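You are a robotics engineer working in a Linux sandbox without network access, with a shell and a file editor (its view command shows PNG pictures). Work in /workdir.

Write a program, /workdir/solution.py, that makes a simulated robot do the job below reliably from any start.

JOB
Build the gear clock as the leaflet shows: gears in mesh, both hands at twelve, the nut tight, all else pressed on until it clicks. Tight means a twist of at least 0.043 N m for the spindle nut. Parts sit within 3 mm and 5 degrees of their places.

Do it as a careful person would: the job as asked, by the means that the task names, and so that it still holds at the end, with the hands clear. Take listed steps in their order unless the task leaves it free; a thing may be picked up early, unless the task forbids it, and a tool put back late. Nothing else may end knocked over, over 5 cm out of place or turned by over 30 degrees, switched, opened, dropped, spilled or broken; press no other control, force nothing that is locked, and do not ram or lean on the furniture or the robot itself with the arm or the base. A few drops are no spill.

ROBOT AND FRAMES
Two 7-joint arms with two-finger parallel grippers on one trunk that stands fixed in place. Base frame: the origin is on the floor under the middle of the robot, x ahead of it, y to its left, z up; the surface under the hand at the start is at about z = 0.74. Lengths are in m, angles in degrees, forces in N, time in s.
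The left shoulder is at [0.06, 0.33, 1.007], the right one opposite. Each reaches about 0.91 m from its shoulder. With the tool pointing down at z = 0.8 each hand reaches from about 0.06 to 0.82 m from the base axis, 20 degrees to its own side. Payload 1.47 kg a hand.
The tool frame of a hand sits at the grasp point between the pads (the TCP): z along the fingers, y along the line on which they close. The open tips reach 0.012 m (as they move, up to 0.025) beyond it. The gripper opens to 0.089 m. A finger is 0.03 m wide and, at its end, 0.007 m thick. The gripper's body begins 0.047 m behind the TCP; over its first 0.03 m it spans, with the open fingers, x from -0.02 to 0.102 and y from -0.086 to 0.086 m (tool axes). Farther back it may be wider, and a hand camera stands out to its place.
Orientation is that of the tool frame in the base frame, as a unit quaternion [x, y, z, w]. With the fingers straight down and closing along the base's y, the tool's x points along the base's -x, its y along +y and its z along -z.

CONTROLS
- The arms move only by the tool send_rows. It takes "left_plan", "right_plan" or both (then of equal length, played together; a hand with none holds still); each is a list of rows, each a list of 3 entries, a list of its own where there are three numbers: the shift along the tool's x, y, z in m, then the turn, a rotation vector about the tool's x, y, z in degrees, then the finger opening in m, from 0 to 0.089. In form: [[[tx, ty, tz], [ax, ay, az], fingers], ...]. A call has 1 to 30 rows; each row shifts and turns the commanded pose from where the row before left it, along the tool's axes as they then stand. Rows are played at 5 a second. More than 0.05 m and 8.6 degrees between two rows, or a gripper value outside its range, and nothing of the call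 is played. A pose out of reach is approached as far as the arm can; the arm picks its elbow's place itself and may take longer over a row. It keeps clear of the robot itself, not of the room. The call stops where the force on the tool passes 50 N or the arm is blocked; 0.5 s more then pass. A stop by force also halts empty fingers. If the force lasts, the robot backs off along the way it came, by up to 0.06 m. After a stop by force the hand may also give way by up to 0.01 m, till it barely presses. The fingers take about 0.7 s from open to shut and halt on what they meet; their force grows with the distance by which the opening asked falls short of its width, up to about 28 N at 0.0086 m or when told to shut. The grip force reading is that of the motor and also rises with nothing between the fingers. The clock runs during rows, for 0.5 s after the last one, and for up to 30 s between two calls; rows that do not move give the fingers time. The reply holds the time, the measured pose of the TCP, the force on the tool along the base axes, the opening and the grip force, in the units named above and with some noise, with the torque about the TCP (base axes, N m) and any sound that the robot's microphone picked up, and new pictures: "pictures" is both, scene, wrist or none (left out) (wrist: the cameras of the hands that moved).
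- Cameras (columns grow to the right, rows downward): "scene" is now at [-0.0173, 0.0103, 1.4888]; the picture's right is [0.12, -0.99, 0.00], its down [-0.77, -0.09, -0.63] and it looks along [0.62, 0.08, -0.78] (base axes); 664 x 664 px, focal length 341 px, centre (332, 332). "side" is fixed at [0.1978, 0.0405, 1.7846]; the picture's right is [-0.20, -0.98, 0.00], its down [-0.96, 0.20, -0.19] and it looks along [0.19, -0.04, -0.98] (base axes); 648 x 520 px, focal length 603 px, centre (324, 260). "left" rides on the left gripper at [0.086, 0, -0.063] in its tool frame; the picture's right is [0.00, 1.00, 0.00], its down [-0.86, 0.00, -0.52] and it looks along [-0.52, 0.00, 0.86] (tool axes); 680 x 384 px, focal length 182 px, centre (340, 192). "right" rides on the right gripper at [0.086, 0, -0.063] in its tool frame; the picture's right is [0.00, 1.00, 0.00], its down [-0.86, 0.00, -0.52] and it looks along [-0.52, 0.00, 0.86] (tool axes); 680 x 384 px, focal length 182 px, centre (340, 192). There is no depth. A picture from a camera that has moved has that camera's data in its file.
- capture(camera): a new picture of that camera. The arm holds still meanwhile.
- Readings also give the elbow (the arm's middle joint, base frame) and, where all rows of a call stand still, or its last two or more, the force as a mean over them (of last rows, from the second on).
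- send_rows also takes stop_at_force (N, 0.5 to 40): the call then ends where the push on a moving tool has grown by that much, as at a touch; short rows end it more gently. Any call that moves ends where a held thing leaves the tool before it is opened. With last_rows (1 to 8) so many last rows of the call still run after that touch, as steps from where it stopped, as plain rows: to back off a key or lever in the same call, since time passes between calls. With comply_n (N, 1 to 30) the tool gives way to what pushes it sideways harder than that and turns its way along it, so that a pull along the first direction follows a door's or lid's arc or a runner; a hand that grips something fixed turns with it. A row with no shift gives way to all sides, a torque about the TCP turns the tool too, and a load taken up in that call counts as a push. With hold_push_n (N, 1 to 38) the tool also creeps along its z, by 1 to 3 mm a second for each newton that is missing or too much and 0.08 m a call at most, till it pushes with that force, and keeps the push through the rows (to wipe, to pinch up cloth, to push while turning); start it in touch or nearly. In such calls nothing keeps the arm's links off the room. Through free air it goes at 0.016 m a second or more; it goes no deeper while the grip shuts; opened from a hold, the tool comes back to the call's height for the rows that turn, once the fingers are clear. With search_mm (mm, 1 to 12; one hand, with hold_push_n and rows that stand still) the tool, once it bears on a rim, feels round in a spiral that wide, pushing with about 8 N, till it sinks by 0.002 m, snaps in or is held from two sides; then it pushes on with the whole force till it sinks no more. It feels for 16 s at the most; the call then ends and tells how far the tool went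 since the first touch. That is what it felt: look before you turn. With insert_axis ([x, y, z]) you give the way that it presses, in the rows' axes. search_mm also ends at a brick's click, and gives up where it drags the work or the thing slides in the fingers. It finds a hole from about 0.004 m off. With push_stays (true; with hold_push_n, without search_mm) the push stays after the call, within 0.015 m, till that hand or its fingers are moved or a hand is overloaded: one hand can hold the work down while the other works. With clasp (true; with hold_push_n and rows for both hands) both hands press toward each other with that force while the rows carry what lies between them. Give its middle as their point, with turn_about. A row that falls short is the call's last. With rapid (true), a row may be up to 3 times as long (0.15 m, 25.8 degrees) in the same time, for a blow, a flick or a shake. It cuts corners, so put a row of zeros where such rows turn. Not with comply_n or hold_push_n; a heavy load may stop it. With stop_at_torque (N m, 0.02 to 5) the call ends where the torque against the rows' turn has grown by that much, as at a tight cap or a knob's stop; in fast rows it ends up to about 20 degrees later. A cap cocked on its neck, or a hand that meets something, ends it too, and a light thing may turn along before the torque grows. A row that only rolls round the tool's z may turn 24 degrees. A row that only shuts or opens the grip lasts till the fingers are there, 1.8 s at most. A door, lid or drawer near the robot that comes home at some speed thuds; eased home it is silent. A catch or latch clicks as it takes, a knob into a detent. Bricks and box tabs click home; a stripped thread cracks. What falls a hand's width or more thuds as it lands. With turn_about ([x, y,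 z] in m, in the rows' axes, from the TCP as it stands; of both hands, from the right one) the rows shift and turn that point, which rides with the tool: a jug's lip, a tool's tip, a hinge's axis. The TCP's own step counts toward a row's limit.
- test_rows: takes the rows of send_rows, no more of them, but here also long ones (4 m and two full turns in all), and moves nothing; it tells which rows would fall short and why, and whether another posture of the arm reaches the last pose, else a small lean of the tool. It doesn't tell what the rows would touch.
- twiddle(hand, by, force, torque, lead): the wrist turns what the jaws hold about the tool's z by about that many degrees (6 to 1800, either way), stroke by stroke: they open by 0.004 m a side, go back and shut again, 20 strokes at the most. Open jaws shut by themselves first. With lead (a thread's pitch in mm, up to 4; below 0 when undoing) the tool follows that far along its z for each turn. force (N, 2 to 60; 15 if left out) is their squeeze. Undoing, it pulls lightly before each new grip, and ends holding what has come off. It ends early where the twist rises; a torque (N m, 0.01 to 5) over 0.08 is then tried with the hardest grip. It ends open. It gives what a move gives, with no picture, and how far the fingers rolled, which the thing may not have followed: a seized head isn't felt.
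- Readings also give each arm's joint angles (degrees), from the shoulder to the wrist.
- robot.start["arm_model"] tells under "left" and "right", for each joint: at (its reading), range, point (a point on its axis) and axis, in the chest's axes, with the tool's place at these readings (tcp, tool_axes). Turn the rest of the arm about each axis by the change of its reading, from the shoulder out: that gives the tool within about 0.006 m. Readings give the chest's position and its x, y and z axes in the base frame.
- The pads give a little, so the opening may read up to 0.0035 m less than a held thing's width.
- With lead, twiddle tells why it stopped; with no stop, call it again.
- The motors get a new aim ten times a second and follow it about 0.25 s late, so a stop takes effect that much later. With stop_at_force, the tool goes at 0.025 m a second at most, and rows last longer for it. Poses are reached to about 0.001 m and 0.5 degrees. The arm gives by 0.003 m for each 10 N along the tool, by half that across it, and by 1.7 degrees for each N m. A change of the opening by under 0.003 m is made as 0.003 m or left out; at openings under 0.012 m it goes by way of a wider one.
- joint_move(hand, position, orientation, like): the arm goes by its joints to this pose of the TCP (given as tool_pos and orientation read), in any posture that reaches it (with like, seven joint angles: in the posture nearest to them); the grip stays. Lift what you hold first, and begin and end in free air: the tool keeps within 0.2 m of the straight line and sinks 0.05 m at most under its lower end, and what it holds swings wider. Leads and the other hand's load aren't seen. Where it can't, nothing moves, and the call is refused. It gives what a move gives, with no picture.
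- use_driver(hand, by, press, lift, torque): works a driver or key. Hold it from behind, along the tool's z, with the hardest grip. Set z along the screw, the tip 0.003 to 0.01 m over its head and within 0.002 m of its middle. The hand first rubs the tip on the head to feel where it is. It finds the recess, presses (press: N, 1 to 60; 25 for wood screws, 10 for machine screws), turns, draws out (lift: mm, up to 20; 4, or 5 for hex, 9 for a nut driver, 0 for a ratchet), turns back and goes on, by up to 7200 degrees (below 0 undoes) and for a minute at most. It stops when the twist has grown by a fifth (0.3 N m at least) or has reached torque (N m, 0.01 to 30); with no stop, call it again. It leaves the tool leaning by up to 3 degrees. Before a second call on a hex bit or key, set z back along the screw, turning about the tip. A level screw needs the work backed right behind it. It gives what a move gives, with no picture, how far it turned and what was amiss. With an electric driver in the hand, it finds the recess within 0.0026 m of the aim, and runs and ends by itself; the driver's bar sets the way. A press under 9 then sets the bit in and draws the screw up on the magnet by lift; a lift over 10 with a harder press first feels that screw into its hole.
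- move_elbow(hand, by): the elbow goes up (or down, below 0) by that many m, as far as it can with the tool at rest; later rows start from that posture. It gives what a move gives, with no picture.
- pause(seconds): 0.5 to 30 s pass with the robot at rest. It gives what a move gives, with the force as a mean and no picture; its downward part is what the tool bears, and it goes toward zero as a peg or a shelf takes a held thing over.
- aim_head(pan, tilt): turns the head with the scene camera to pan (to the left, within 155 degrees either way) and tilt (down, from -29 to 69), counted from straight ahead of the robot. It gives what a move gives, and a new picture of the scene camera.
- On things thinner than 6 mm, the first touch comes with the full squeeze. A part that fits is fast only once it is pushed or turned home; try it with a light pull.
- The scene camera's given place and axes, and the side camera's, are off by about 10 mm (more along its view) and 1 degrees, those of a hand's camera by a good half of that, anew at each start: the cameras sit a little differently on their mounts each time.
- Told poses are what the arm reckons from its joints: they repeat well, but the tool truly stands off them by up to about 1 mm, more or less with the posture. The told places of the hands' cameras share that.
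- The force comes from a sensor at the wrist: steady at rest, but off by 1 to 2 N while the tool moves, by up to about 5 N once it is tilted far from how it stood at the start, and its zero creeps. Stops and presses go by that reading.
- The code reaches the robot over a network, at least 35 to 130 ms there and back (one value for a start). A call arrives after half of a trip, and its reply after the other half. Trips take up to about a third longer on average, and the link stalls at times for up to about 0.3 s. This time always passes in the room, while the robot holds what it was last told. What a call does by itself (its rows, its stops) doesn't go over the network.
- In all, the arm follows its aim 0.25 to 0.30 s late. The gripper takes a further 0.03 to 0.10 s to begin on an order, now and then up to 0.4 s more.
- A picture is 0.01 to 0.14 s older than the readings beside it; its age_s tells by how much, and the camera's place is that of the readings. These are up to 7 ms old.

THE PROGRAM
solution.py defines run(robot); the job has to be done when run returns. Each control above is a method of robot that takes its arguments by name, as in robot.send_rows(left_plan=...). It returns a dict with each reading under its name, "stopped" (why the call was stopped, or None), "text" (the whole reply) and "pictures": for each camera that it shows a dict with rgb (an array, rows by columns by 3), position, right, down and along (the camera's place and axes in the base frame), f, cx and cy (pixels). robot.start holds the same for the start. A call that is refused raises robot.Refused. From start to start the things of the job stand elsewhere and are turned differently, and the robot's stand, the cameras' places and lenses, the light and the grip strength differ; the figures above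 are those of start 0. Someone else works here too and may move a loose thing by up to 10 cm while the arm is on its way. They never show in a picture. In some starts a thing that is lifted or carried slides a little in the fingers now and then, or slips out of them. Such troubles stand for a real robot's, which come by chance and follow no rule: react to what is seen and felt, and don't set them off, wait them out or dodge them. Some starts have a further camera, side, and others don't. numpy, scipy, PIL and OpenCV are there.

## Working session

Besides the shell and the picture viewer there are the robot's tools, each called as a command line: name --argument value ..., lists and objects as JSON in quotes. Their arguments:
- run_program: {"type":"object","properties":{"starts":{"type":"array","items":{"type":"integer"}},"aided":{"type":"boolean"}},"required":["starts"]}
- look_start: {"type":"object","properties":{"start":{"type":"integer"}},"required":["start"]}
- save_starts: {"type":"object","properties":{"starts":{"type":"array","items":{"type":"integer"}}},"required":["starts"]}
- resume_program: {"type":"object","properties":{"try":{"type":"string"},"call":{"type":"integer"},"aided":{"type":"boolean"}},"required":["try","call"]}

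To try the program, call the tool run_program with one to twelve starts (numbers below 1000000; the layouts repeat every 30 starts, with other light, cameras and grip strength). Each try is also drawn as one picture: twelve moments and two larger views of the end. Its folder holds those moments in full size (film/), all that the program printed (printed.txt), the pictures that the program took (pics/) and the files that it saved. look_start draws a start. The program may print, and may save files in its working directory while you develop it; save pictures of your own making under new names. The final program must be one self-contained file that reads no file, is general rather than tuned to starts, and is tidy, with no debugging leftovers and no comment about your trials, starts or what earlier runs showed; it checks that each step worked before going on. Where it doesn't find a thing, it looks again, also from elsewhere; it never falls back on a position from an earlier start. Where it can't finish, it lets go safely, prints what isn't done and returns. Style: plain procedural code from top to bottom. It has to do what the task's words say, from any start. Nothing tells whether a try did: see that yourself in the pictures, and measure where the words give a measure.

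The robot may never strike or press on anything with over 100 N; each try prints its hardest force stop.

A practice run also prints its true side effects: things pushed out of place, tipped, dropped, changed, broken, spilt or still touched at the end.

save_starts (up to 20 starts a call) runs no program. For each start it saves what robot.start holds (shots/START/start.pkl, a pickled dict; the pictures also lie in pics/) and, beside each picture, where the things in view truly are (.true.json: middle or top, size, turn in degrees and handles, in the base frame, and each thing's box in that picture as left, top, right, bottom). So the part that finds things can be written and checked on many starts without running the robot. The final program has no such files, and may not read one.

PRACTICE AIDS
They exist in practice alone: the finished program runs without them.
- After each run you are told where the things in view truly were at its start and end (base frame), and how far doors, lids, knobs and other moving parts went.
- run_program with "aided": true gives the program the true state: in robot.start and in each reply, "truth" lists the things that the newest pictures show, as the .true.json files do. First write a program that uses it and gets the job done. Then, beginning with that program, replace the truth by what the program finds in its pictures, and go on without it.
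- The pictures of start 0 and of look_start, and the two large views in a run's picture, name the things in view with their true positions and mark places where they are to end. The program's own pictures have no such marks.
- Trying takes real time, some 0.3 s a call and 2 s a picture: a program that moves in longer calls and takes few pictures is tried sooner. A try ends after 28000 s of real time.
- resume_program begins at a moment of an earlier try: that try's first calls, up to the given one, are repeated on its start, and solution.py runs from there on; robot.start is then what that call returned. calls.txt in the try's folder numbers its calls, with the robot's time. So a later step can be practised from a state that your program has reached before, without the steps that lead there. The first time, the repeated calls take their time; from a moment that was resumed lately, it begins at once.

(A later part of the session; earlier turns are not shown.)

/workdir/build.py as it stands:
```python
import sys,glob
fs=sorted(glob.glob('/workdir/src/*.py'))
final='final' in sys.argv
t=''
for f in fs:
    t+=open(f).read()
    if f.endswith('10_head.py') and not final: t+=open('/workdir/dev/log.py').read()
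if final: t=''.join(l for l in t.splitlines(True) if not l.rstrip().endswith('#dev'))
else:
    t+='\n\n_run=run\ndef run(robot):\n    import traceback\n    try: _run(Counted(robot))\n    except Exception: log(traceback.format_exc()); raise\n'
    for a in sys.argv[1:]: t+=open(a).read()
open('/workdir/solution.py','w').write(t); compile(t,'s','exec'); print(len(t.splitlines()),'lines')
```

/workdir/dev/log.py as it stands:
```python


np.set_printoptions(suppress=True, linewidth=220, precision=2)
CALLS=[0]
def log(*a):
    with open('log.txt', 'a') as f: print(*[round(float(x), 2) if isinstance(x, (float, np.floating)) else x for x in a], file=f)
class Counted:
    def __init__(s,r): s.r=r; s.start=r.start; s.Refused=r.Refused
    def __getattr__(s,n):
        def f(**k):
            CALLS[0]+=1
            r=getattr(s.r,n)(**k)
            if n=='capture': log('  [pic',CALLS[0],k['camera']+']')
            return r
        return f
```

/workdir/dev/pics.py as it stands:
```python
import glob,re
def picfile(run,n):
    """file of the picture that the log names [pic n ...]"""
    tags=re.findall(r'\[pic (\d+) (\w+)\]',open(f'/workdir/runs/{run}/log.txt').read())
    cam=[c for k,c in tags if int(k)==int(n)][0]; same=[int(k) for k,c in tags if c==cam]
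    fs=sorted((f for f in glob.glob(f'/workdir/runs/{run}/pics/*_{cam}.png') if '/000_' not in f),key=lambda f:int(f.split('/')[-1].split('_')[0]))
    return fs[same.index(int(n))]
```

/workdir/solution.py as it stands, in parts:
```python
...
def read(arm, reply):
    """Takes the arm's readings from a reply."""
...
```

resume_program --try "049_start84" --call 2081

```text
start 84: the program ran to its end; ended at 3849 s after 70 calls; force stops 0; side effects: none; picture: runs/051_start84/film.png
truly, at the start (base frame, m): clock plaque middle [0.617, 0.102, 0.764], turned -90.0 degrees; brass gear middle [0.507, 0.321, 0.752], turned 27.0 degrees; silver gear middle [0.498, 0.4, 0.752], turned -8.0 degrees; copper gear middle [0.579, 0.409, 0.752], turned 13.0 degrees; black gear middle [0.589, 0.328, 0.752], turned -15.0 degrees; red axle cap middle [0.476, 0.468, 0.752], turned -85.0 degrees; red axle cap middle [0.522, 0.473, 0.752], turned -85.0 degrees; red axle cap middle [0.567, 0.477, 0.752], turned -85.0 degrees; red axle cap middle [0.613, 0.481, 0.752], turned -85.0 degrees; hour pearl middle [0.507, -0.089, 0.753], turned -94.0 degrees; hour pearl middle [0.504, -0.141, 0.753], turned -94.0 degrees; hour pearl middle [0.5, -0.193, 0.753], turned -94.0 degrees; hour pearl middle [0.497, -0.245, 0.753], turned -94.0 degrees; cream rose stud middle [0.557, -0.146, 0.756], turned -94.0 degrees; pink rose stud middle [0.549, -0.262, 0.756], turned -94.0 degrees; brown rose stud middle [0.561, -0.088, 0.756], turned -94.0 degrees
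truly, at the end (base frame, m): clock plaque middle [0.611, 0.088, 0.764], turned -89.0 degrees; brass gear middle [0.65, 0.047, 0.766], turned -16.0 degrees; silver gear middle [0.636, 0.008, 0.766], turned -13.0 degrees; copper gear middle [0.598, 0.011, 0.766], turned -45.0 degrees; black gear middle [0.586, 0.045, 0.766], turned -20.0 degrees; red axle cap middle [0.585, 0.045, 0.779], turned 38.0 degrees; red axle cap middle [0.636, 0.008, 0.779], turned 16.0 degrees; red axle cap middle [0.598, 0.011, 0.779], turned 158.0 degrees; red axle cap middle [0.65, 0.047, 0.779], turned 24.0 degrees; hour pearl middle [0.614, 0.193, 0.768], turned -142.0 degrees; hour pearl middle [0.662, 0.147, 0.768], turned -111.0 degrees; hour pearl middle [0.615, 0.099, 0.768], turned -11.0 degrees; hour pearl middle [0.568, 0.146, 0.768], turned -93.0 degrees; cream rose stud middle [0.675, 0.09, 0.768], turned 22.0 degrees; pink rose stud middle [0.67, -0.013, 0.768], turned 173.0 degrees; brown rose stud middle [0.561, -0.088, 0.756], turned -94.0 degrees
```

```bash
cd /workdir && python3 build.py final && awk 'length>120' solution.py; grep -n "log(\|#dev\|CALLS\|print(\|open(" solution.py; grep -n "#" solution.py | cut -c1-130; python3 - <<'E'
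import ast,re
t=open('/workdir/solution.py').read(); tree=ast.parse(t)
names=[n.name for n in tree.body if isinstance(n,ast.FunctionDef)]
for n in tree.body:
    if isinstance(n,ast.Assign):
        for x in ast.walk(n.targets[0]):
            if isinstance(x,ast.Name): names.append(x.id)
print('unused',[n for n in names if len(re.findall(r'\b'+n+r'\b',t))<2])
for f in tree.body:
    if isinstance(f,ast.FunctionDef):
        st={x.id for x in ast.walk(f) if isinstance(x,ast.Name) and isinstance(x.ctx,ast.Store)}|{a.arg for a in f.args.args}
        ld={x.id for x in ast.walk(f) if isinstance(x,ast.Name) and isinstance(x.ctx,ast.Load)}
        if st-ld-{'_'}: print(f.name,'unused',st-ld-{'_'})
        if st&set(names): print(f.name,'shadows',st&set(names))
E
sed -n '/^def do_step/,$p' solution.py
```

```text
1748 lines
407:    teal = np.log((colours[..., 1:].min(-1) + 15) / (colours[..., 0] + 15))
461:    logs = np.log(colours + 5)
1742:        print("The robot refused a move:", refusal)
1748:    print("Not done: " + ", ".join(missing) if missing else "The clock is built.")
18:WORKTOP = np.array([500.0, 0.0, 740.0])  # the middle of the area in which the plaque is searched for
19:TIP = 25.7  # how far the fingertips stand beyond the TCP when they hold a part
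20:GRIP_SHIFT = 0.6  # how far to the side of the TCP the squeezing fingers hold a part
21:TRAVEL = 75  # height of the TCP over the plaque at which a held part clears everything
22:REACH = 690  # horizontal distance from its shoulder up to which a hand works well
23:SIDE_ROOM = 500  # how far to either side of the work's centre a hand stays clear of walls
24:EDGE = 10.5  # how far from the fingers' middle a part is held that is to stand out at their edge
27:# Geometry
79:# Outlines of the things
204:# Tones are logarithms of red to green, blue to green and green, relative to the dial's colour.
241:# Pictures
399:# Seeing the plaque
458:# Seeing the parts
682:# Moving an arm
830:# Getting ready
964:# Searching for a part
1094:# Handling a part
1354:# Fitting a part
unused ['run']
def do_step(job, step):
    """Fetches a part and fits it, beginning anew when it is missed, lost or has to be set down.

    A part that has fallen and then won't go on its pin is taken to stand on its head.
    """
    failed, duds, left_at, lost_at, shoves, on_head = [], [], None, None, 0, False
    for _ in range(30):
        bring_within_reach(job)
        sight = find_part(job, step, left_at, lost_at, duds)
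        if sight is None and not duds:
            return False
        if sight is None:
            duds = []
            continue
        if on_head and not sight.part.lean:
            sight.part = step.part.fallen[0]
        grip = choose_grip(job, step, sight, failed)
        arm = use(job, grip.arm)
        arm.lost_at = None
        higher = grasp(job, arm, sight, grip, 3 + 4 * min(len(failed) + bool(sight.part.lean), 3))
        if arm.held is None:
            failed.append(grip)
            left_at = sight.pose if len(failed) > 1 or step.name in job.upset else None
            beyond = past_edge(job.plaque, sight.pose)
            hemmed = step.name in job.upset and (len(failed) > 2 if beyond < -3 else beyond < step.part.radius + 14)
            if len(failed) > 5 or higher < 3 and arm.gap < 10:
                failed, duds = [], duds + [sight.pose]
            elif hemmed and shoves < 4:
                failed, shoves, left_at, lost_at = [], shoves + 1, make_room(job, arm, sight), None
            continue
        on_head = False
        if step.name not in job.upset and past_edge(job.plaque, arm.source) > 50 and stretch(arm, arm.source) < 620:
            arm.vacated.append((step.part.radius, arm.source))
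        if sight.part.lean or sight.slope.any() or grip.shift or higher > 3:
            left_at = set_aside(job, arm, sight, grip)
        elif not can_fit(job, arm, seat_of(job, step)):
            left_at = hand_over(job, arm, step, sight)
        elif put_on_pin(job, arm, step) or lost_over_pin(job, arm, step):
            if fasten(job, arm, step):
                return step.part.period != 360 or set_to_twelve(job, arm, step)
            left_at, arm.lost_at = None, seat_of(job, step)
        elif holds(arm, step.part):
            on_head = step.name in job.upset and bool(step.part.fallen)
            left_at = rest_spot(job, arm) if step.name in job.upset else arm.source
            put_down(job, arm, left_at, grip.yaw)
        else:
            left_at, arm.lost_at = None, arm.at if arm.lost_at is None else arm.lost_at
            release(job, arm)
        failed, lost_at = [], arm.lost_at
        if lost_at is not None or sight.part.lean:
            job.upset.add(step.name)
    return False


def make_job(robot):
    """The state of the work. centre: where the plaque was first seen; upset: kinds of parts that may have fallen."""
    return SimpleNamespace(robot=robot, arms=[make_arm(robot, "left", 1), make_arm(robot, "right", -1)], arm=None,
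                           plaque=np.r_[WORKTOP + TABLE_DEPTH * UP, 0], centre=None, steps=leaflet_steps(),
                           viewpoints=list(VIEWPOINTS), upset=set())


def build(job):
    """Does the steps in their order, up to the first one that fails."""
    for step in job.steps:
        step.done = do_step(job, step)
        if not step.done:
            break


def run(robot):
    job = make_job(robot)
    try:
        if get_ready(job):
            build(job)
    except robot.Refused as refusal:
        print("The robot refused a move:", refusal)
    if job.arm is not None:
        if job.arm.held is not None:
            put_down(job, job.arm, job.arm.source, yaw_of(job.arm.axes))
        park(job, job.arm)
    missing = [step.name for step in job.steps if not step.done]
    print("Not done: " + ", ".join(missing) if missing else "The clock is built.")
```

```bash
cd /workdir && cp solution.py dev/final_052.py && mkdir -p dev/src052 && cp src/* dev/src052/
```

```text
(no output)
```

run_program --starts '[89,90,91,92,93,94,95,96,97,98,99,100]'

```text
start 89: the program ran to its end; ended at 1511 s after 984 calls; force stops 0; side effects: none; picture: runs/052_start89/film.png
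truly, at the start (base frame, m): clock plaque middle [0.546, -0.037, 0.764], turned -94.0 degrees; brass gear middle [0.46, 0.184, 0.752], turned 16.0 degrees; silver gear middle [0.466, 0.264, 0.752], turned -19.0 degrees; copper gear middle [0.548, 0.258, 0.752], turned 2.0 degrees; black gear middle [0.541, 0.176, 0.752], turned -26.0 degrees; red axle cap middle [0.457, 0.335, 0.752], turned -96.0 degrees; red axle cap middle [0.503, 0.33, 0.752], turned -96.0 degrees; red axle cap middle [0.548, 0.326, 0.752], turned -96.0 degrees; red axle cap middle [0.594, 0.321, 0.752], turned -96.0 degrees; hour pearl middle [0.461, -0.238, 0.753], turned -94.0 degrees; hour pearl middle [0.457, -0.29, 0.753], turned -94.0 degrees; hour pearl middle [0.453, -0.342, 0.753], turned -94.0 degrees; hour pearl middle [0.45, -0.394, 0.753], turned -94.0 degrees; cream rose stud middle [0.51, -0.296, 0.756], turned -94.0 degrees; pink rose stud middle [0.502, -0.412, 0.756], turned -94.0 degrees; brown rose stud middle [0.515, -0.238, 0.756], turned -94.0 degrees
truly, at the end (base frame, m): clock plaque middle [0.473, -0.028, 0.764], turned -89.0 degrees; brass gear middle [0.512, -0.07, 0.766], turned -19.0 degrees; silver gear middle [0.499, -0.109, 0.766], turned -76.0 degrees; copper gear middle [0.46, -0.106, 0.766], turned -24.0 degrees; black gear middle [0.447, -0.071, 0.766], turned -42.0 degrees; red axle cap middle [0.46, -0.106, 0.779], turned -137.0 degrees; red axle cap middle [0.447, -0.072, 0.779], turned -134.0 degrees; red axle cap middle [0.498, -0.109, 0.779], turned -135.0 degrees; red axle cap middle [0.512, -0.07, 0.78], turned -121.0 degrees; hour pearl middle [0.477, -0.017, 0.768], turned -59.0 degrees; hour pearl middle [0.524, 0.03, 0.768], turned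 -42.0 degrees; hour pearl middle [0.43, 0.029, 0.768], turned -41.0 degrees; hour pearl middle [0.476, 0.077, 0.768], turned -33.0 degrees; cream rose stud middle [0.537, -0.026, 0.768], turned -65.0 degrees; pink rose stud middle [0.531, -0.13, 0.768], turned -45.0 degrees; brown rose stud middle [0.418, -0.131, 0.768], turned -72.0 degrees
The clock is built.

start 90: the program ran to its end; ended at 1457 s after 957 calls; force stops 0; side effects: none; picture: runs/052_start90/film.png
truly, at the start (base frame, m): clock plaque middle [0.419, 0.086, 0.764], turned 174.0 degrees; brass gear middle [0.368, 0.277, 0.752], turned 22.0 degrees; silver gear middle [0.366, 0.357, 0.752], turned -13.0 degrees; copper gear middle [0.448, 0.359, 0.752], turned 8.0 degrees; black gear middle [0.45, 0.277, 0.752], turned -20.0 degrees; red axle cap middle [0.35, 0.427, 0.752], turned -90.0 degrees; red axle cap middle [0.396, 0.427, 0.752], turned -90.0 degrees; red axle cap middle [0.442, 0.427, 0.752], turned -90.0 degrees; red axle cap middle [0.488, 0.427, 0.752], turned -90.0 degrees; hour pearl middle [0.366, -0.136, 0.753], turned -97.0 degrees; hour pearl middle [0.36, -0.188, 0.753], turned -97.0 degrees; hour pearl middle [0.354, -0.239, 0.753], turned -97.0 degrees; hour pearl middle [0.348, -0.291, 0.753], turned -97.0 degrees; cream rose stud middle [0.413, -0.196, 0.756], turned -97.0 degrees; pink rose stud middle [0.4, -0.311, 0.756], turned -97.0 degrees; brown rose stud middle [0.42, -0.138, 0.756], turned -97.0 degrees
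truly, at the end (base frame, m): clock plaque middle [0.419, 0.087, 0.764], turned 174.0 degrees; brass gear middle [0.373, 0.053, 0.766], turned -11.0 degrees; silver gear middle [0.337, 0.071, 0.766], turned -63.0 degrees; copper gear middle [0.344, 0.109, 0.766], turned -53.0 degrees; black gear middle [0.379, 0.117, 0.766], turned -58.0 degrees; red axle cap middle [0.344, 0.109, 0.779], turned -151.0 degrees; red axle cap middle [0.336, 0.073, 0.792], turned 23.0 degrees; red axle cap middle [0.336, 0.072, 0.78], turned -166.0 degrees; red axle cap middle [0.373, 0.053, 0.779], turned -147.0 degrees; hour pearl middle [0.366, -0.136, 0.753], turned -97.0 degrees; hour pearl middle [0.36, -0.188, 0.753], turned -97.0 degrees; hour pearl middle [0.354, -0.239, 0.753], turned -97.0 degrees; hour pearl middle [0.348, -0.291, 0.753], turned -97.0 degrees; cream rose stud middle [0.413, -0.196, 0.756], turned -97.0 degrees; pink rose stud middle [0.4, -0.311, 0.756], turned -97.0 degrees; brown rose stud middle [0.42, -0.138, 0.756], turned -97.0 degrees
Not done: cap, pearl, pearl, pearl, pearl, hour hand, minute hand, nut, cream rose, pink rose, brown rose, teal rose

start 91: the program ran to its end; ended at 1560 s after 1020 calls; force stops 0; side effects: none; picture: runs/052_start91/film.png
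truly, at the start (base frame, m): clock plaque middle [0.477, -0.018, 0.764], turned 17.0 degrees; brass gear middle [0.418, 0.227, 0.752], turned 22.0 degrees; silver gear middle [0.416, 0.307, 0.752], turned -13.0 degrees; copper gear middle [0.498, 0.309, 0.752], turned 8.0 degrees; black gear middle [0.5, 0.227, 0.752], turned -20.0 degrees; red axle cap middle [0.4, 0.377, 0.752], turned -90.0 degrees; red axle cap middle [0.446, 0.377, 0.752], turned -90.0 degrees; red axle cap middle [0.492, 0.377, 0.752], turned -90.0 degrees; red axle cap middle [0.538, 0.377, 0.752], turned -90.0 degrees; hour pearl middle [0.402, -0.195, 0.753], turned -90.0 degrees; hour pearl middle [0.402, -0.247, 0.753], turned -90.0 degrees; hour pearl middle [0.402, -0.299, 0.753], turned -90.0 degrees; hour pearl middle [0.402, -0.351, 0.753], turned -90.0 degrees; cream rose stud middle [0.456, -0.249, 0.756], turned -90.0 degrees; pink rose stud middle [0.456, -0.365, 0.756], turned -90.0 degrees; brown rose stud middle [0.456, -0.191, 0.756], turned -90.0 degrees
truly, at the end (base frame, m): clock plaque middle [0.474, -0.018, 0.764], turned 17.0 degrees; brass gear middle [0.504, 0.031, 0.766], turned 5.0 degrees; silver gear middle [0.545, 0.028, 0.766], turned -48.0 degrees; copper gear middle [0.552, -0.009, 0.766], turned -13.0 degrees; black gear middle [0.523, -0.031, 0.766], turned -19.0 degrees; red axle cap middle [0.552, -0.009, 0.779], turned -146.0 degrees; red axle cap middle [0.523, -0.031, 0.779], turned -139.0 degrees; red axle cap middle [0.545, 0.028, 0.78], turned -124.0 degrees; red axle cap middle [0.503, 0.031, 0.779], turned -129.0 degrees; hour pearl middle [0.462, -0.017, 0.768], turned -72.0 degrees; hour pearl middle [0.404, 0.014, 0.768], turned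 -68.0 degrees; hour pearl middle [0.431, -0.076, 0.768], turned -44.0 degrees; hour pearl middle [0.372, -0.044, 0.768], turned -44.0 degrees; cream rose stud middle [0.454, 0.043, 0.768], turned -61.0 degrees; pink rose stud middle [0.555, 0.066, 0.768], turned -100.0 degrees; brown rose stud middle [0.587, -0.042, 0.768], turned -75.0 degrees
The clock is built.

start 92: the program ran to its end; ended at 1702 s after 1089 calls; force stops 0; side effects: none; picture: runs/052_start92/film.png
truly, at the start (base frame, m): clock plaque middle [0.483, 0.008, 0.764], turned -100.0 degrees; brass gear middle [0.418, 0.227, 0.752], turned 22.0 degrees; silver gear middle [0.416, 0.307, 0.752], turned -13.0 degrees; copper gear middle [0.498, 0.309, 0.752], turned 8.0 degrees; black gear middle [0.5, 0.227, 0.752], turned -20.0 degrees; red axle cap middle [0.4, 0.377, 0.752], turned -90.0 degrees; red axle cap middle [0.446, 0.377, 0.752], turned -90.0 degrees; red axle cap middle [0.492, 0.377, 0.752], turned -90.0 degrees; red axle cap middle [0.538, 0.377, 0.752], turned -90.0 degrees; hour pearl middle [0.402, -0.195, 0.753], turned -90.0 degrees; hour pearl middle [0.402, -0.247, 0.753], turned -90.0 degrees; hour pearl middle [0.402, -0.299, 0.753], turned -90.0 degrees; hour pearl middle [0.402, -0.351, 0.753], turned -90.0 degrees; cream rose stud middle [0.456, -0.249, 0.756], turned -90.0 degrees; pink rose stud middle [0.456, -0.365, 0.756], turned -90.0 degrees; brown rose stud middle [0.456, -0.191, 0.756], turned -90.0 degrees
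truly, at the end (base frame, m): clock plaque middle [0.485, 0.021, 0.764], turned -101.0 degrees; brass gear middle [0.514, -0.027, 0.766], turned -1.0 degrees; silver gear middle [0.493, -0.063, 0.766], turned -33.0 degrees; copper gear middle [0.456, -0.052, 0.766], turned -28.0 degrees; black gear middle [0.45, -0.016, 0.766], turned -30.0 degrees; red axle cap middle [0.45, -0.016, 0.779], turned -151.0 degrees; red axle cap middle [0.456, -0.052, 0.779], turned -126.0 degrees; red axle cap middle [0.492, -0.063, 0.78], turned -140.0 degrees; red axle cap middle [0.514, -0.027, 0.779], turned -136.0 degrees; hour pearl middle [0.546, 0.068, 0.768], turned -74.0 degrees; hour pearl middle [0.491, 0.031, 0.768], turned -59.0 degrees; hour pearl middle [0.454, 0.087, 0.768], turned -53.0 degrees; hour pearl middle [0.509, 0.124, 0.768], turned -45.0 degrees; cream rose stud middle [0.547, 0.01, 0.768], turned -64.0 degrees; pink rose stud middle [0.52, -0.09, 0.768], turned -43.0 degrees; brown rose stud middle [0.41, -0.068, 0.768], turned -72.0 degrees
The clock is built.

start 93: the program ran to its end; ended at 1572 s after 1065 calls; force stops 0; side effects: none; picture: runs/052_start93/film.png
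truly, at the start (base frame, m): clock plaque middle [0.382, 0.001, 0.764], turned -158.0 degrees; brass gear middle [0.307, 0.233, 0.752], turned 19.0 degrees; silver gear middle [0.31, 0.313, 0.752], turned -16.0 degrees; copper gear middle [0.392, 0.311, 0.752], turned 5.0 degrees; black gear middle [0.389, 0.229, 0.752], turned -23.0 degrees; red axle cap middle [0.297, 0.384, 0.752], turned -93.0 degrees; red axle cap middle [0.343, 0.382, 0.752], turned -93.0 degrees; red axle cap middle [0.389, 0.379, 0.752], turned -93.0 degrees; red axle cap middle [0.435, 0.377, 0.752], turned -93.0 degrees; hour pearl middle [0.302, -0.195, 0.753], turned -90.0 degrees; hour pearl middle [0.302, -0.247, 0.753], turned -90.0 degrees; hour pearl middle [0.302, -0.299, 0.753], turned -90.0 degrees; hour pearl middle [0.302, -0.351, 0.753], turned -90.0 degrees; cream rose stud middle [0.356, -0.249, 0.756], turned -90.0 degrees; pink rose stud middle [0.356, -0.365, 0.756], turned -90.0 degrees; brown rose stud middle [0.356, -0.191, 0.756], turned -90.0 degrees
truly, at the end (base frame, m): clock plaque middle [0.381, 0.001, 0.764], turned -158.0 degrees; brass gear middle [0.357, -0.049, 0.766], turned 3.0 degrees; silver gear middle [0.315, -0.051, 0.766], turned -82.0 degrees; copper gear middle [0.305, -0.014, 0.766], turned -15.0 degrees; black gear middle [0.332, 0.01, 0.766], turned -41.0 degrees; red axle cap middle [0.332, 0.01, 0.779], turned -144.0 degrees; red axle cap middle [0.304, -0.014, 0.78], turned -148.0 degrees; red axle cap middle [0.315, -0.051, 0.779], turned -138.0 degrees; red axle cap middle [0.356, -0.049, 0.779], turned -146.0 degrees; hour pearl middle [0.48, 0.037, 0.768], turned -63.0 degrees; hour pearl middle [0.454, -0.025, 0.768], turned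 -69.0 degrees; hour pearl middle [0.393, 0.002, 0.768], turned -30.0 degrees; hour pearl middle [0.419, 0.063, 0.768], turned -30.0 degrees; cream rose stud middle [0.405, -0.058, 0.768], turned -61.0 degrees; pink rose stud middle [0.307, -0.089, 0.768], turned -96.0 degrees; brown rose stud middle [0.265, 0.016, 0.768], turned -69.0 degrees
The clock is built.

start 94: the program ran to its end; ended at 1703 s after 1170 calls; force stops 0; side effects: none; picture: runs/052_start94/film.png
truly, at the start (base frame, m): clock plaque middle [0.592, -0.076, 0.764], turned 170.0 degrees; brass gear middle [0.511, 0.179, 0.752], turned 22.0 degrees; silver gear middle [0.509, 0.259, 0.752], turned -13.0 degrees; copper gear middle [0.591, 0.261, 0.752], turned 8.0 degrees; black gear middle [0.593, 0.179, 0.752], turned -20.0 degrees; red axle cap middle [0.493, 0.329, 0.752], turned -90.0 degrees; red axle cap middle [0.539, 0.329, 0.752], turned -90.0 degrees; red axle cap middle [0.585, 0.329, 0.752], turned -90.0 degrees; red axle cap middle [0.631, 0.328, 0.752], turned -90.0 degrees; hour pearl middle [0.502, -0.245, 0.753], turned -90.0 degrees; hour pearl middle [0.502, -0.297, 0.753], turned -90.0 degrees; hour pearl middle [0.502, -0.349, 0.753], turned -90.0 degrees; hour pearl middle [0.502, -0.401, 0.753], turned -90.0 degrees; cream rose stud middle [0.556, -0.299, 0.756], turned -90.0 degrees; pink rose stud middle [0.556, -0.415, 0.756], turned -90.0 degrees; brown rose stud middle [0.556, -0.241, 0.756], turned -90.0 degrees
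truly, at the end (base frame, m): clock plaque middle [0.592, -0.078, 0.764], turned 168.0 degrees; brass gear middle [0.543, -0.107, 0.766], turned -22.0 degrees; silver gear middle [0.508, -0.086, 0.766], turned -97.0 degrees; copper gear middle [0.519, -0.049, 0.766], turned -38.0 degrees; black gear middle [0.555, -0.044, 0.766], turned -57.0 degrees; red axle cap middle [0.508, -0.086, 0.779], turned -130.0 degrees; red axle cap middle [0.519, -0.049, 0.779], turned -143.0 degrees; red axle cap middle [0.555, -0.044, 0.779], turned -124.0 degrees; red axle cap middle [0.543, -0.107, 0.779], turned -130.0 degrees; hour pearl middle [0.694, -0.104, 0.768], turned -75.0 degrees; hour pearl middle [0.638, -0.14, 0.768], turned -73.0 degrees; hour pearl middle [0.602, -0.085, 0.768], turned -66.0 degrees; hour pearl middle [0.657, -0.048, 0.768], turned -53.0 degrees; cream rose stud middle [0.579, -0.141, 0.768], turned -61.0 degrees; pink rose stud middle [0.48, -0.114, 0.768], turned -14.0 degrees; brown rose stud middle [0.503, -0.003, 0.768], turned -64.0 degrees
The clock is built.

start 95: the program ran to its end; ended at 1423 s after 938 calls; force stops 0; side effects: none; picture: runs/052_start95/film.png
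truly, at the start (base frame, m): clock plaque middle [0.421, 0.105, 0.764], turned -86.0 degrees; brass gear middle [0.368, 0.327, 0.752], turned 22.0 degrees; silver gear middle [0.366, 0.407, 0.752], turned -13.0 degrees; copper gear middle [0.448, 0.409, 0.752], turned 8.0 degrees; black gear middle [0.45, 0.327, 0.752], turned -20.0 degrees; red axle cap middle [0.35, 0.477, 0.752], turned -90.0 degrees; red axle cap middle [0.396, 0.477, 0.752], turned -90.0 degrees; red axle cap middle [0.442, 0.477, 0.752], turned -90.0 degrees; red axle cap middle [0.488, 0.477, 0.752], turned -90.0 degrees; hour pearl middle [0.352, -0.095, 0.753], turned -90.0 degrees; hour pearl middle [0.352, -0.147, 0.753], turned -90.0 degrees; hour pearl middle [0.352, -0.199, 0.753], turned -90.0 degrees; hour pearl middle [0.352, -0.251, 0.753], turned -90.0 degrees; cream rose stud middle [0.406, -0.149, 0.756], turned -90.0 degrees; pink rose stud middle [0.406, -0.265, 0.756], turned -90.0 degrees; brown rose stud middle [0.406, -0.091, 0.756], turned -90.0 degrees
truly, at the end (base frame, m): clock plaque middle [0.419, 0.102, 0.764], turned -85.0 degrees; brass gear middle [0.46, 0.064, 0.766], turned -11.0 degrees; silver gear middle [0.45, 0.024, 0.766], turned -50.0 degrees; copper gear middle [0.412, 0.024, 0.766], turned -38.0 degrees; black gear middle [0.396, 0.057, 0.766], turned -50.0 degrees; red axle cap middle [0.411, 0.024, 0.779], turned -154.0 degrees; red axle cap middle [0.396, 0.057, 0.779], turned -146.0 degrees; red axle cap middle [0.449, 0.024, 0.779], turned -135.0 degrees; hour pearl middle [0.414, 0.207, 0.768], turned -85.0 degrees; hour pearl middle [0.422, 0.114, 0.768], turned -77.0 degrees; hour pearl middle [0.465, 0.164, 0.768], turned -69.0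 degrees; hour pearl middle [0.371, 0.156, 0.768], turned -63.0 degrees; cream rose stud middle [0.482, 0.108, 0.768], turned 4.0 degrees; pink rose stud middle [0.484, 0.005, 0.768], turned -39.0 degrees; brown rose stud middle [0.371, -0.004, 0.768], turned -80.0 degrees; teal rose stud middle [0.358, 0.091, 0.768], turned -71.0 degrees
The clock is built.

start 96: the program ran to its end; ended at 1490 s after 934 calls; force stops 0; side effects: none; picture: runs/052_start96/film.png
truly, at the start (base frame, m): clock plaque middle [0.49, 0.005, 0.764], turned -81.0 degrees; brass gear middle [0.418, 0.227, 0.752], turned 22.0 degrees; silver gear middle [0.416, 0.307, 0.752], turned -13.0 degrees; copper gear middle [0.498, 0.309, 0.752], turned 8.0 degrees; black gear middle [0.5, 0.227, 0.752], turned -20.0 degrees; red axle cap middle [0.4, 0.377, 0.752], turned -90.0 degrees; red axle cap middle [0.446, 0.377, 0.752], turned -90.0 degrees; red axle cap middle [0.492, 0.377, 0.752], turned -90.0 degrees; red axle cap middle [0.538, 0.377, 0.752], turned -90.0 degrees; hour pearl middle [0.402, -0.195, 0.753], turned -90.0 degrees; hour pearl middle [0.402, -0.247, 0.753], turned -90.0 degrees; hour pearl middle [0.402, -0.299, 0.753], turned -90.0 degrees; hour pearl middle [0.402, -0.351, 0.753], turned -90.0 degrees; cream rose stud middle [0.456, -0.249, 0.756], turned -90.0 degrees; pink rose stud middle [0.456, -0.365, 0.756], turned -90.0 degrees; brown rose stud middle [0.456, -0.191, 0.756], turned -90.0 degrees
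truly, at the end (base frame, m): clock plaque middle [0.487, 0.005, 0.764], turned -79.0 degrees; brass gear middle [0.532, -0.03, 0.766], turned -17.0 degrees; silver gear middle [0.526, -0.07, 0.766], turned -57.0 degrees; copper gear middle [0.488, -0.074, 0.766], turned 2.0 degrees; black gear middle [0.469, -0.043, 0.766], turned -16.0 degrees; red axle cap middle [0.526, -0.07, 0.779], turned -143.0 degrees; red axle cap middle [0.488, -0.074, 0.779], turned -144.0 degrees; red axle cap middle [0.469, -0.043, 0.78], turned -125.0 degrees; red axle cap middle [0.532, -0.029, 0.779], turned -128.0 degrees; hour pearl middle [0.433, 0.053, 0.768], turned -76.0 degrees; hour pearl middle [0.526, 0.071, 0.768], turned -44.0 degrees; hour pearl middle [0.489, 0.016, 0.768], turned -53.0 degrees; hour pearl middle [0.471, 0.108, 0.768], turned -34.0 degrees; cream rose stud middle [0.549, 0.018, 0.768], turned -69.0 degrees; pink rose stud middle [0.562, -0.085, 0.768], turned -46.0 degrees; brown rose stud middle [0.451, -0.106, 0.768], turned -76.0 degrees
The clock is built.

start 97: the program ran to its end; ended at 1959 s after 1271 calls; force stops 0; side effects: none; picture: runs/052_start97/film.png
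truly, at the start (base frame, m): clock plaque middle [0.551, 0.118, 0.764], turned -92.0 degrees; brass gear middle [0.468, 0.327, 0.752], turned 22.0 degrees; silver gear middle [0.466, 0.407, 0.752], turned -13.0 degrees; copper gear middle [0.548, 0.409, 0.752], turned 8.0 degrees; black gear middle [0.55, 0.327, 0.752], turned -20.0 degrees; red axle cap middle [0.45, 0.477, 0.752], turned -90.0 degrees; red axle cap middle [0.496, 0.477, 0.752], turned -90.0 degrees; red axle cap middle [0.542, 0.477, 0.752], turned -90.0 degrees; red axle cap middle [0.588, 0.477, 0.752], turned -90.0 degrees; hour pearl middle [0.452, -0.095, 0.753], turned -90.0 degrees; hour pearl middle [0.452, -0.147, 0.753], turned -90.0 degrees; hour pearl middle [0.452, -0.199, 0.753], turned -90.0 degrees; hour pearl middle [0.452, -0.251, 0.753], turned -90.0 degrees; cream rose stud middle [0.506, -0.149, 0.756], turned -90.0 degrees; pink rose stud middle [0.506, -0.265, 0.756], turned -90.0 degrees; brown rose stud middle [0.506, -0.091, 0.756], turned -90.0 degrees
truly, at the end (base frame, m): clock plaque middle [0.55, 0.123, 0.764], turned -92.0 degrees; brass gear middle [0.587, 0.079, 0.766], turned -6.0 degrees; silver gear middle [0.572, 0.041, 0.766], turned -66.0 degrees; copper gear middle [0.534, 0.046, 0.766], turned -11.0 degrees; black gear middle [0.523, 0.08, 0.766], turned -30.0 degrees; red axle cap middle [0.523, 0.081, 0.779], turned -140.0 degrees; red axle cap middle [0.572, 0.041, 0.779], turned -140.0 degrees; red axle cap middle [0.534, 0.046, 0.779], turned -138.0 degrees; red axle cap middle [0.587, 0.08, 0.779], turned -131.0 degrees; hour pearl middle [0.603, 0.179, 0.768], turned -65.0 degrees; hour pearl middle [0.557, 0.228, 0.768], turned -65.0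 degrees; hour pearl middle [0.555, 0.134, 0.768], turned -71.0 degrees; hour pearl middle [0.509, 0.182, 0.768], turned -56.0 degrees; cream rose stud middle [0.614, 0.122, 0.768], turned -65.0 degrees; pink rose stud middle [0.604, 0.019, 0.768], turned -43.0 degrees; brown rose stud middle [0.491, 0.022, 0.768], turned -77.0 degrees
The clock is built.

start 98: the program ran to its end; ended at 2008 s after 1204 calls; force stops 0; side effects: none; picture: runs/052_start98/film.png
truly, at the start (base frame, m): clock plaque middle [0.553, 0.064, 0.764], turned -88.0 degrees; brass gear middle [0.413, 0.279, 0.752], turned 20.0 degrees; silver gear middle [0.415, 0.358, 0.752], turned -15.0 degrees; copper gear middle [0.496, 0.357, 0.752], turned 6.0 degrees; black gear middle [0.495, 0.275, 0.752], turned -22.0 degrees; red axle cap middle [0.401, 0.429, 0.752], turned -92.0 degrees; red axle cap middle [0.447, 0.427, 0.752], turned -92.0 degrees; red axle cap middle [0.493, 0.425, 0.752], turned -92.0 degrees; red axle cap middle [0.539, 0.423, 0.752], turned -92.0 degrees; hour pearl middle [0.402, -0.145, 0.753], turned -90.0 degrees; hour pearl middle [0.402, -0.197, 0.753], turned -90.0 degrees; hour pearl middle [0.402, -0.249, 0.753], turned -90.0 degrees; hour pearl middle [0.402, -0.301, 0.753], turned -90.0 degrees; cream rose stud middle [0.456, -0.199, 0.756], turned -90.0 degrees; pink rose stud middle [0.456, -0.315, 0.756], turned -90.0 degrees; brown rose stud middle [0.456, -0.141, 0.756], turned -90.0 degrees
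truly, at the end (base frame, m): clock plaque middle [0.487, 0.054, 0.764], turned -88.0 degrees; brass gear middle [0.526, 0.013, 0.766], turned -12.0 degrees; silver gear middle [0.513, -0.026, 0.766], turned -52.0 degrees; copper gear middle [0.475, -0.024, 0.766], turned -15.0 degrees; black gear middle [0.462, 0.01, 0.766], turned -54.0 degrees; red axle cap middle [0.513, -0.026, 0.779], turned -150.0 degrees; red axle cap middle [0.461, 0.01, 0.78], turned -137.0 degrees; red axle cap middle [0.526, 0.013, 0.779], turned -137.0 degrees; red axle cap middle [0.475, -0.024, 0.779], turned -142.0 degrees; hour pearl middle [0.487, 0.159, 0.768], turned -72.0 degrees; hour pearl middle [0.442, 0.11, 0.768], turned -72.0 degrees; hour pearl middle [0.536, 0.114, 0.768], turned -60.0 degrees; hour pearl middle [0.49, 0.065, 0.768], turned -50.0 degrees; cream rose stud middle [0.55, 0.057, 0.768], turned -71.0 degrees; pink rose stud middle [0.547, -0.046, 0.768], turned -42.0 degrees; brown rose stud middle [0.434, -0.05, 0.768], turned -78.0 degrees
The clock is built.

start 99: the program ran to its end; ended at 1536 s after 1009 calls; force stops 0; side effects: none; picture: runs/052_start99/film.png
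truly, at the start (base frame, m): clock plaque middle [0.469, -0.045, 0.764], turned 157.0 degrees; brass gear middle [0.426, 0.187, 0.752], turned 16.0 degrees; silver gear middle [0.432, 0.267, 0.752], turned -19.0 degrees; copper gear middle [0.513, 0.261, 0.752], turned 2.0 degrees; black gear middle [0.507, 0.179, 0.752], turned -26.0 degrees; red axle cap middle [0.422, 0.338, 0.752], turned -96.0 degrees; red axle cap middle [0.468, 0.334, 0.752], turned -96.0 degrees; red axle cap middle [0.514, 0.329, 0.752], turned -96.0 degrees; red axle cap middle [0.56, 0.325, 0.752], turned -96.0 degrees; hour pearl middle [0.4, -0.242, 0.753], turned -88.0 degrees; hour pearl middle [0.401, -0.294, 0.753], turned -88.0 degrees; hour pearl middle [0.403, -0.346, 0.753], turned -88.0 degrees; hour pearl middle [0.404, -0.398, 0.753], turned -88.0 degrees; cream rose stud middle [0.455, -0.294, 0.756], turned -88.0 degrees; pink rose stud middle [0.458, -0.41, 0.756], turned -88.0 degrees; brown rose stud middle [0.453, -0.236, 0.756], turned -88.0 degrees
truly, at the end (base frame, m): clock plaque middle [0.468, -0.048, 0.764], turned 156.0 degrees; brass gear middle [0.414, -0.066, 0.766], turned -9.0 degrees; silver gear middle [0.385, -0.037, 0.766], turned -83.0 degrees; copper gear middle [0.403, -0.004, 0.766], turned -47.0 degrees; black gear middle [0.44, -0.006, 0.766], turned -34.0 degrees; red axle cap middle [0.44, -0.006, 0.779], turned -144.0 degrees; red axle cap middle [0.403, -0.004, 0.779], turned -124.0 degrees; red axle cap middle [0.385, -0.037, 0.779], turned -140.0 degrees; red axle cap middle [0.414, -0.065, 0.779], turned -136.0 degrees; hour pearl middle [0.539, -0.032, 0.768], turned -70.0 degrees; hour pearl middle [0.5, -0.118, 0.768], turned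 -68.0 degrees; hour pearl middle [0.477, -0.056, 0.768], turned -51.0 degrees; hour pearl middle [0.562, -0.094, 0.768], turned -50.0 degrees; cream rose stud middle [0.443, -0.107, 0.768], turned -57.0 degrees; pink rose stud middle [0.351, -0.059, 0.768], turned -27.0 degrees; brown rose stud middle [0.397, 0.045, 0.768], turned -54.0 degrees
The clock is built.

start 100: the program ran to its end; ended at 1668 s after 1070 calls; force stops 0; side effects: none; picture: runs/052_start100/film.png
truly, at the start (base frame, m): clock plaque middle [0.539, 0.08, 0.764], turned 4.0 degrees; brass gear middle [0.468, 0.327, 0.752], turned 22.0 degrees; silver gear middle [0.466, 0.407, 0.752], turned -13.0 degrees; copper gear middle [0.548, 0.409, 0.752], turned 8.0 degrees; black gear middle [0.55, 0.327, 0.752], turned -20.0 degrees; red axle cap middle [0.45, 0.477, 0.752], turned -90.0 degrees; red axle cap middle [0.496, 0.477, 0.752], turned -90.0 degrees; red axle cap middle [0.542, 0.477, 0.752], turned -90.0 degrees; red axle cap middle [0.588, 0.477, 0.752], turned -90.0 degrees; hour pearl middle [0.452, -0.095, 0.753], turned -90.0 degrees; hour pearl middle [0.452, -0.147, 0.753], turned -90.0 degrees; hour pearl middle [0.452, -0.199, 0.753], turned -90.0 degrees; hour pearl middle [0.452, -0.251, 0.753], turned -90.0 degrees; cream rose stud middle [0.506, -0.149, 0.756], turned -90.0 degrees; pink rose stud middle [0.506, -0.265, 0.756], turned -90.0 degrees; brown rose stud middle [0.506, -0.091, 0.756], turned -90.0 degrees
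truly, at the end (base frame, m): clock plaque middle [0.538, 0.08, 0.764], turned 4.0 degrees; brass gear middle [0.578, 0.121, 0.766], turned -5.0 degrees; silver gear middle [0.617, 0.109, 0.766], turned -67.0 degrees; copper gear middle [0.616, 0.072, 0.766], turned -22.0 degrees; black gear middle [0.583, 0.057, 0.766], turned -78.0 degrees; red axle cap middle [0.583, 0.057, 0.779], turned -146.0 degrees; red axle cap middle [0.577, 0.121, 0.779], turned -131.0 degrees; red axle cap middle [0.617, 0.11, 0.779], turned -124.0 degrees; red axle cap middle [0.616, 0.071, 0.78], turned -120.0 degrees; hour pearl middle [0.433, 0.077, 0.768], turned -79.0 degrees; hour pearl middle [0.477, 0.127, 0.768], turned -74.0 degrees; hour pearl middle [0.483, 0.034, 0.768], turned -84.0 degrees; hour pearl middle [0.527, 0.084, 0.768], turned -57.0 degrees; cream rose stud middle [0.532, 0.144, 0.768], turned -84.0 degrees; pink rose stud middle [0.635, 0.144, 0.768], turned -59.0 degrees; brown rose stud middle [0.643, 0.032, 0.768], turned -76.0 degrees
The clock is built.
```

View /workdir/runs/052_start90/film.png

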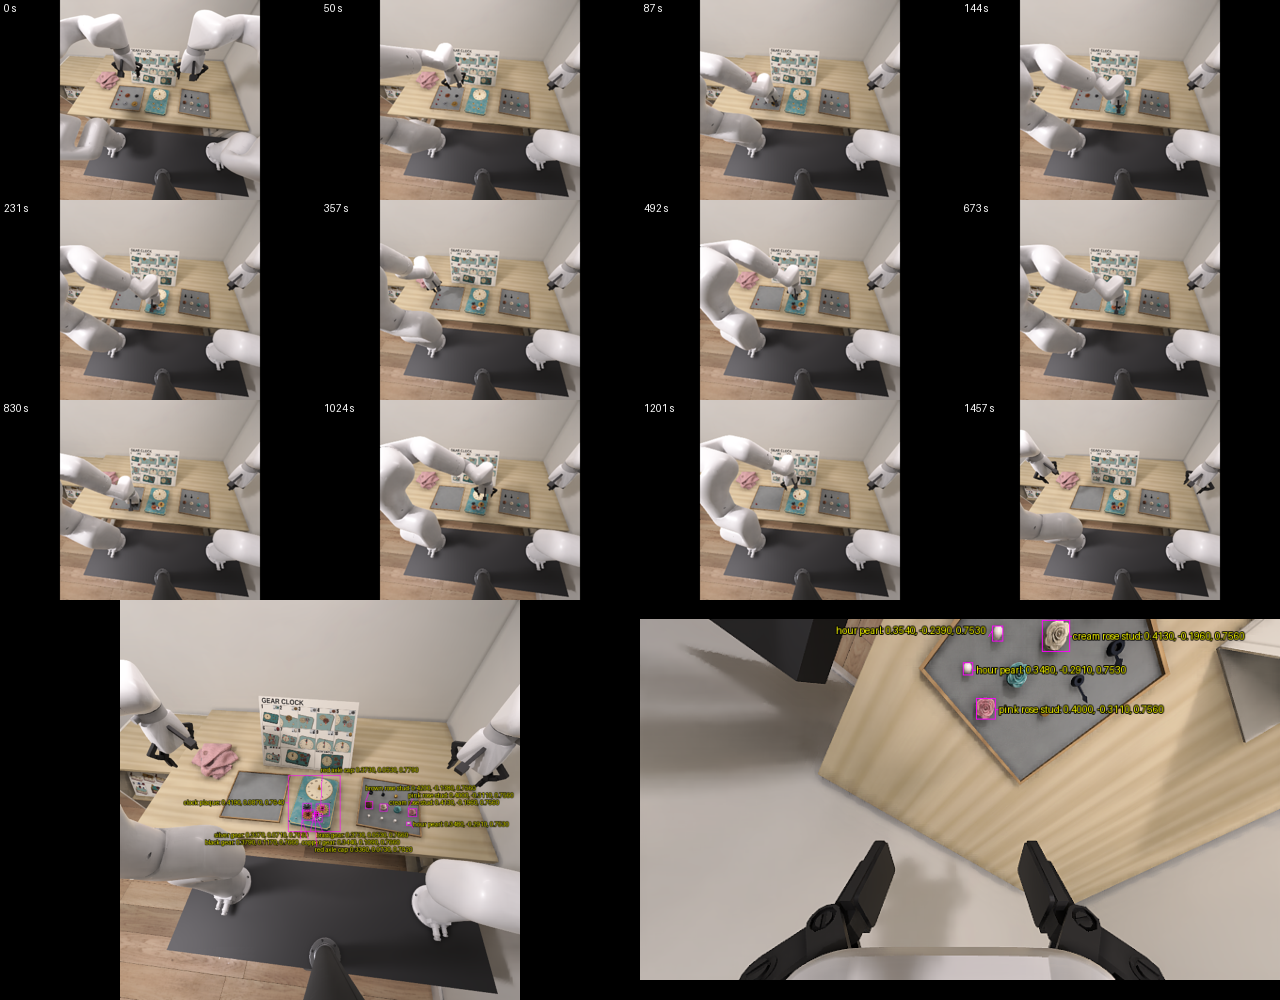

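```bash
cd /workdir && ls runs/052_start90 && ls runs/052_start90/pics | grep png | tr '\n' ' ' | cut -c1-3000; cat dev/crop.py
```

```text
calls.txt
film
film.png
pics
printed.txt
solution.py
000_left.png 000_right.png 000_scene.png 000_side.png 015_right.png 017_right.png 019_right.png 022_right.png 024_right.png 027_right.png 033_right.png 041_left.png 043_left.png 046_left.png 048_left.png 050_left.png 053_left.png 059_left.png 062_left.png 064_left.png 078_left.png 090_left.png 1002_left.png 1005_right.png 1008_left.png 100_left.png 1011_right.png 1016_left.png 1018_left.png 102_left.png 116_left.png 141_left.png 149_left.png 151_left.png 164_left.png 175_left.png 187_left.png 189_left.png 202_left.png 213_left.png 225_left.png 227_left.png 239_left.png 259_left.png 273_left.png 275_left.png 290_left.png 301_left.png 306_left.png 310_left.png 314_left.png 332_left.png 351_left.png 364_left.png 390_left.png 405_left.png 419_left.png 435_left.png 439_left.png 443_left.png 447_left.png 450_left.png 463_left.png 476_left.png 483_left.png 491_left.png 531_left.png 569_left.png 614_left.png 633_left.png 650_left.png 669_left.png 681_left.png 696_left.png 710_left.png 727_left.png 741_left.png 746_left.png 762_left.png 779_left.png 795_left.png 812_left.png 831_left.png 843_left.png 859_left.png 865_left.png 868_left.png 881_left.png 891_left.png 908_left.png 911_right.png 915_left.png 917_left.png 920_left.png 923_left.png 929_right.png 934_left.png 939_right.png 943_left.png 946_left.png 950_right.png 953_left.png 956_right.png 961_left.png 964_left.png 967_left.png 970_left.png 973_right.png 977_left.png 979_left.png 983_left.png 988_right.png 993_left.png 998_right.png 
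import sys,cv2,numpy as np,glob
from pics import picfile
# crop.py run x0,y0,x1,y1 scale cols n1 n2 ...
run=sys.argv[1]; x0,y0,x1,y1=map(int,sys.argv[2].split(',')); sc=float(sys.argv[3]); cols=int(sys.argv[4]); ims=[]
for n in sys.argv[5:]:
    r=run
    if ':' in n: r,n=n.split(':')
    f=picfile(r,n)
    im=cv2.resize(cv2.imread(f)[y0:y1,x0:x1],None,fx=sc,fy=sc,interpolation=cv2.INTER_CUBIC); cv2.putText(im,n,(4,16),0,.6,(0,0,255),2); ims.append(im)
while len(ims)%cols: ims.append(ims[0]*0)
cv2.imwrite('/workdir/dev/a.png',np.vstack([np.hstack(ims[i:i+cols]) for i in range(0,len(ims),cols)]))
```

```bash
cd /workdir/dev && python3 crop.py 052_start90 220,20,460,290 1.3 6 259 275 290 301 306 310 314 332 351 364 390 405 419 435 439 443 447 450 463 476 483 491 531 569
```

```text
Traceback (most recent call last):
  File "/workdir/dev/crop.py", line 8, in <module>
    f=picfile(r,n)
  File "/workdir/dev/pics.py", line 4, in picfile
    tags=re.findall(r'\[pic (\d+) (\w+)\]',open(f'/workdir/runs/{run}/log.txt').read())
                                           ~~~~^^^^^^^^^^^^^^^^^^^^^^^^^^^^^^^^
FileNotFoundError: [Errno 2] No such file or directory: '/workdir/runs/052_start90/log.txt'
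```

View /workdir/dev/a.png

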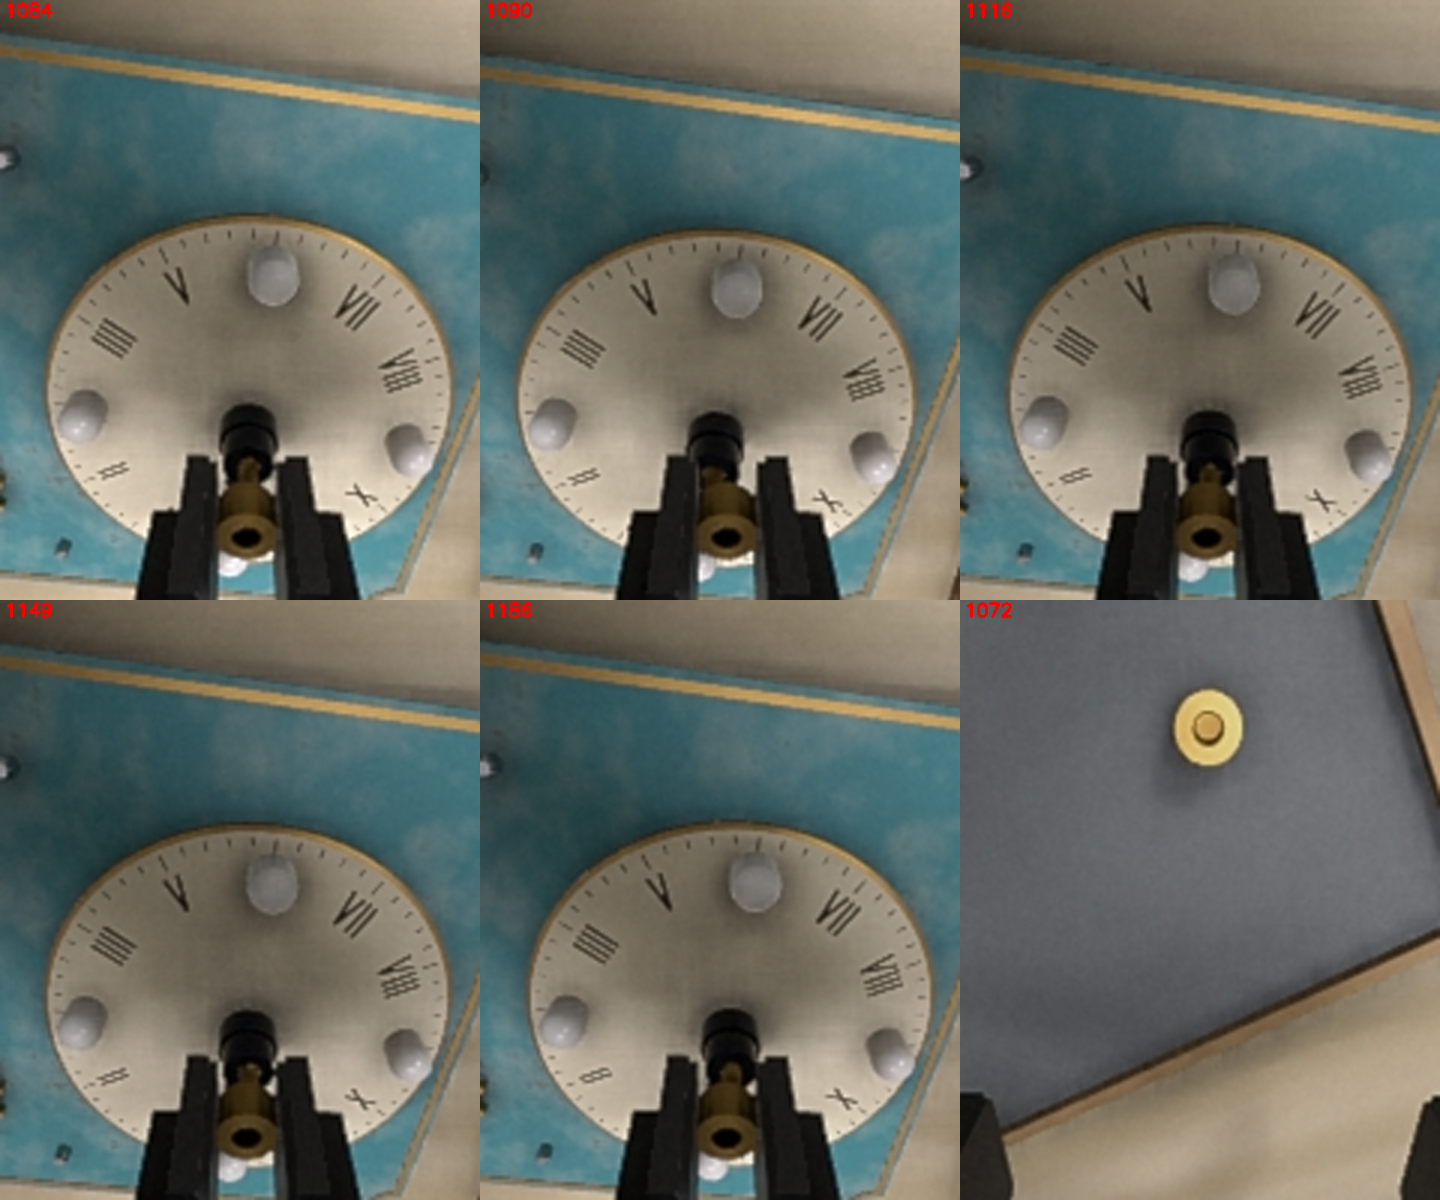

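```bash
cd /workdir/dev && cat > crop2.py <<'E'
import sys,cv2,numpy as np,glob
run=sys.argv[1]; x0,y0,x1,y1=map(int,sys.argv[2].split(',')); sc=float(sys.argv[3]); cols=int(sys.argv[4]); ims=[]
for n in sys.argv[5:]:
    f=glob.glob(f'/workdir/runs/{run}/pics/{int(n):03d}_*.png')[0]
    im=cv2.resize(cv2.imread(f)[y0:y1,x0:x1],None,fx=sc,fy=sc,interpolation=cv2.INTER_CUBIC); cv2.putText(im,n,(4,16),0,.6,(0,0,255),2); ims.append(im)
while len(ims)%cols: ims.append(ims[0]*0)
cv2.imwrite('/workdir/dev/a.png',np.vstack([np.hstack(ims[i:i+cols]) for i in range(0,len(ims),cols)]))
E
python3 crop2.py 052_start90 230,60,450,290 1.3 6 259 275 290 301 306 310 314 332 351 364 390 405 419 435 439 443 447 450 463 476 483 491 531 569
```

```text
(no output)
```

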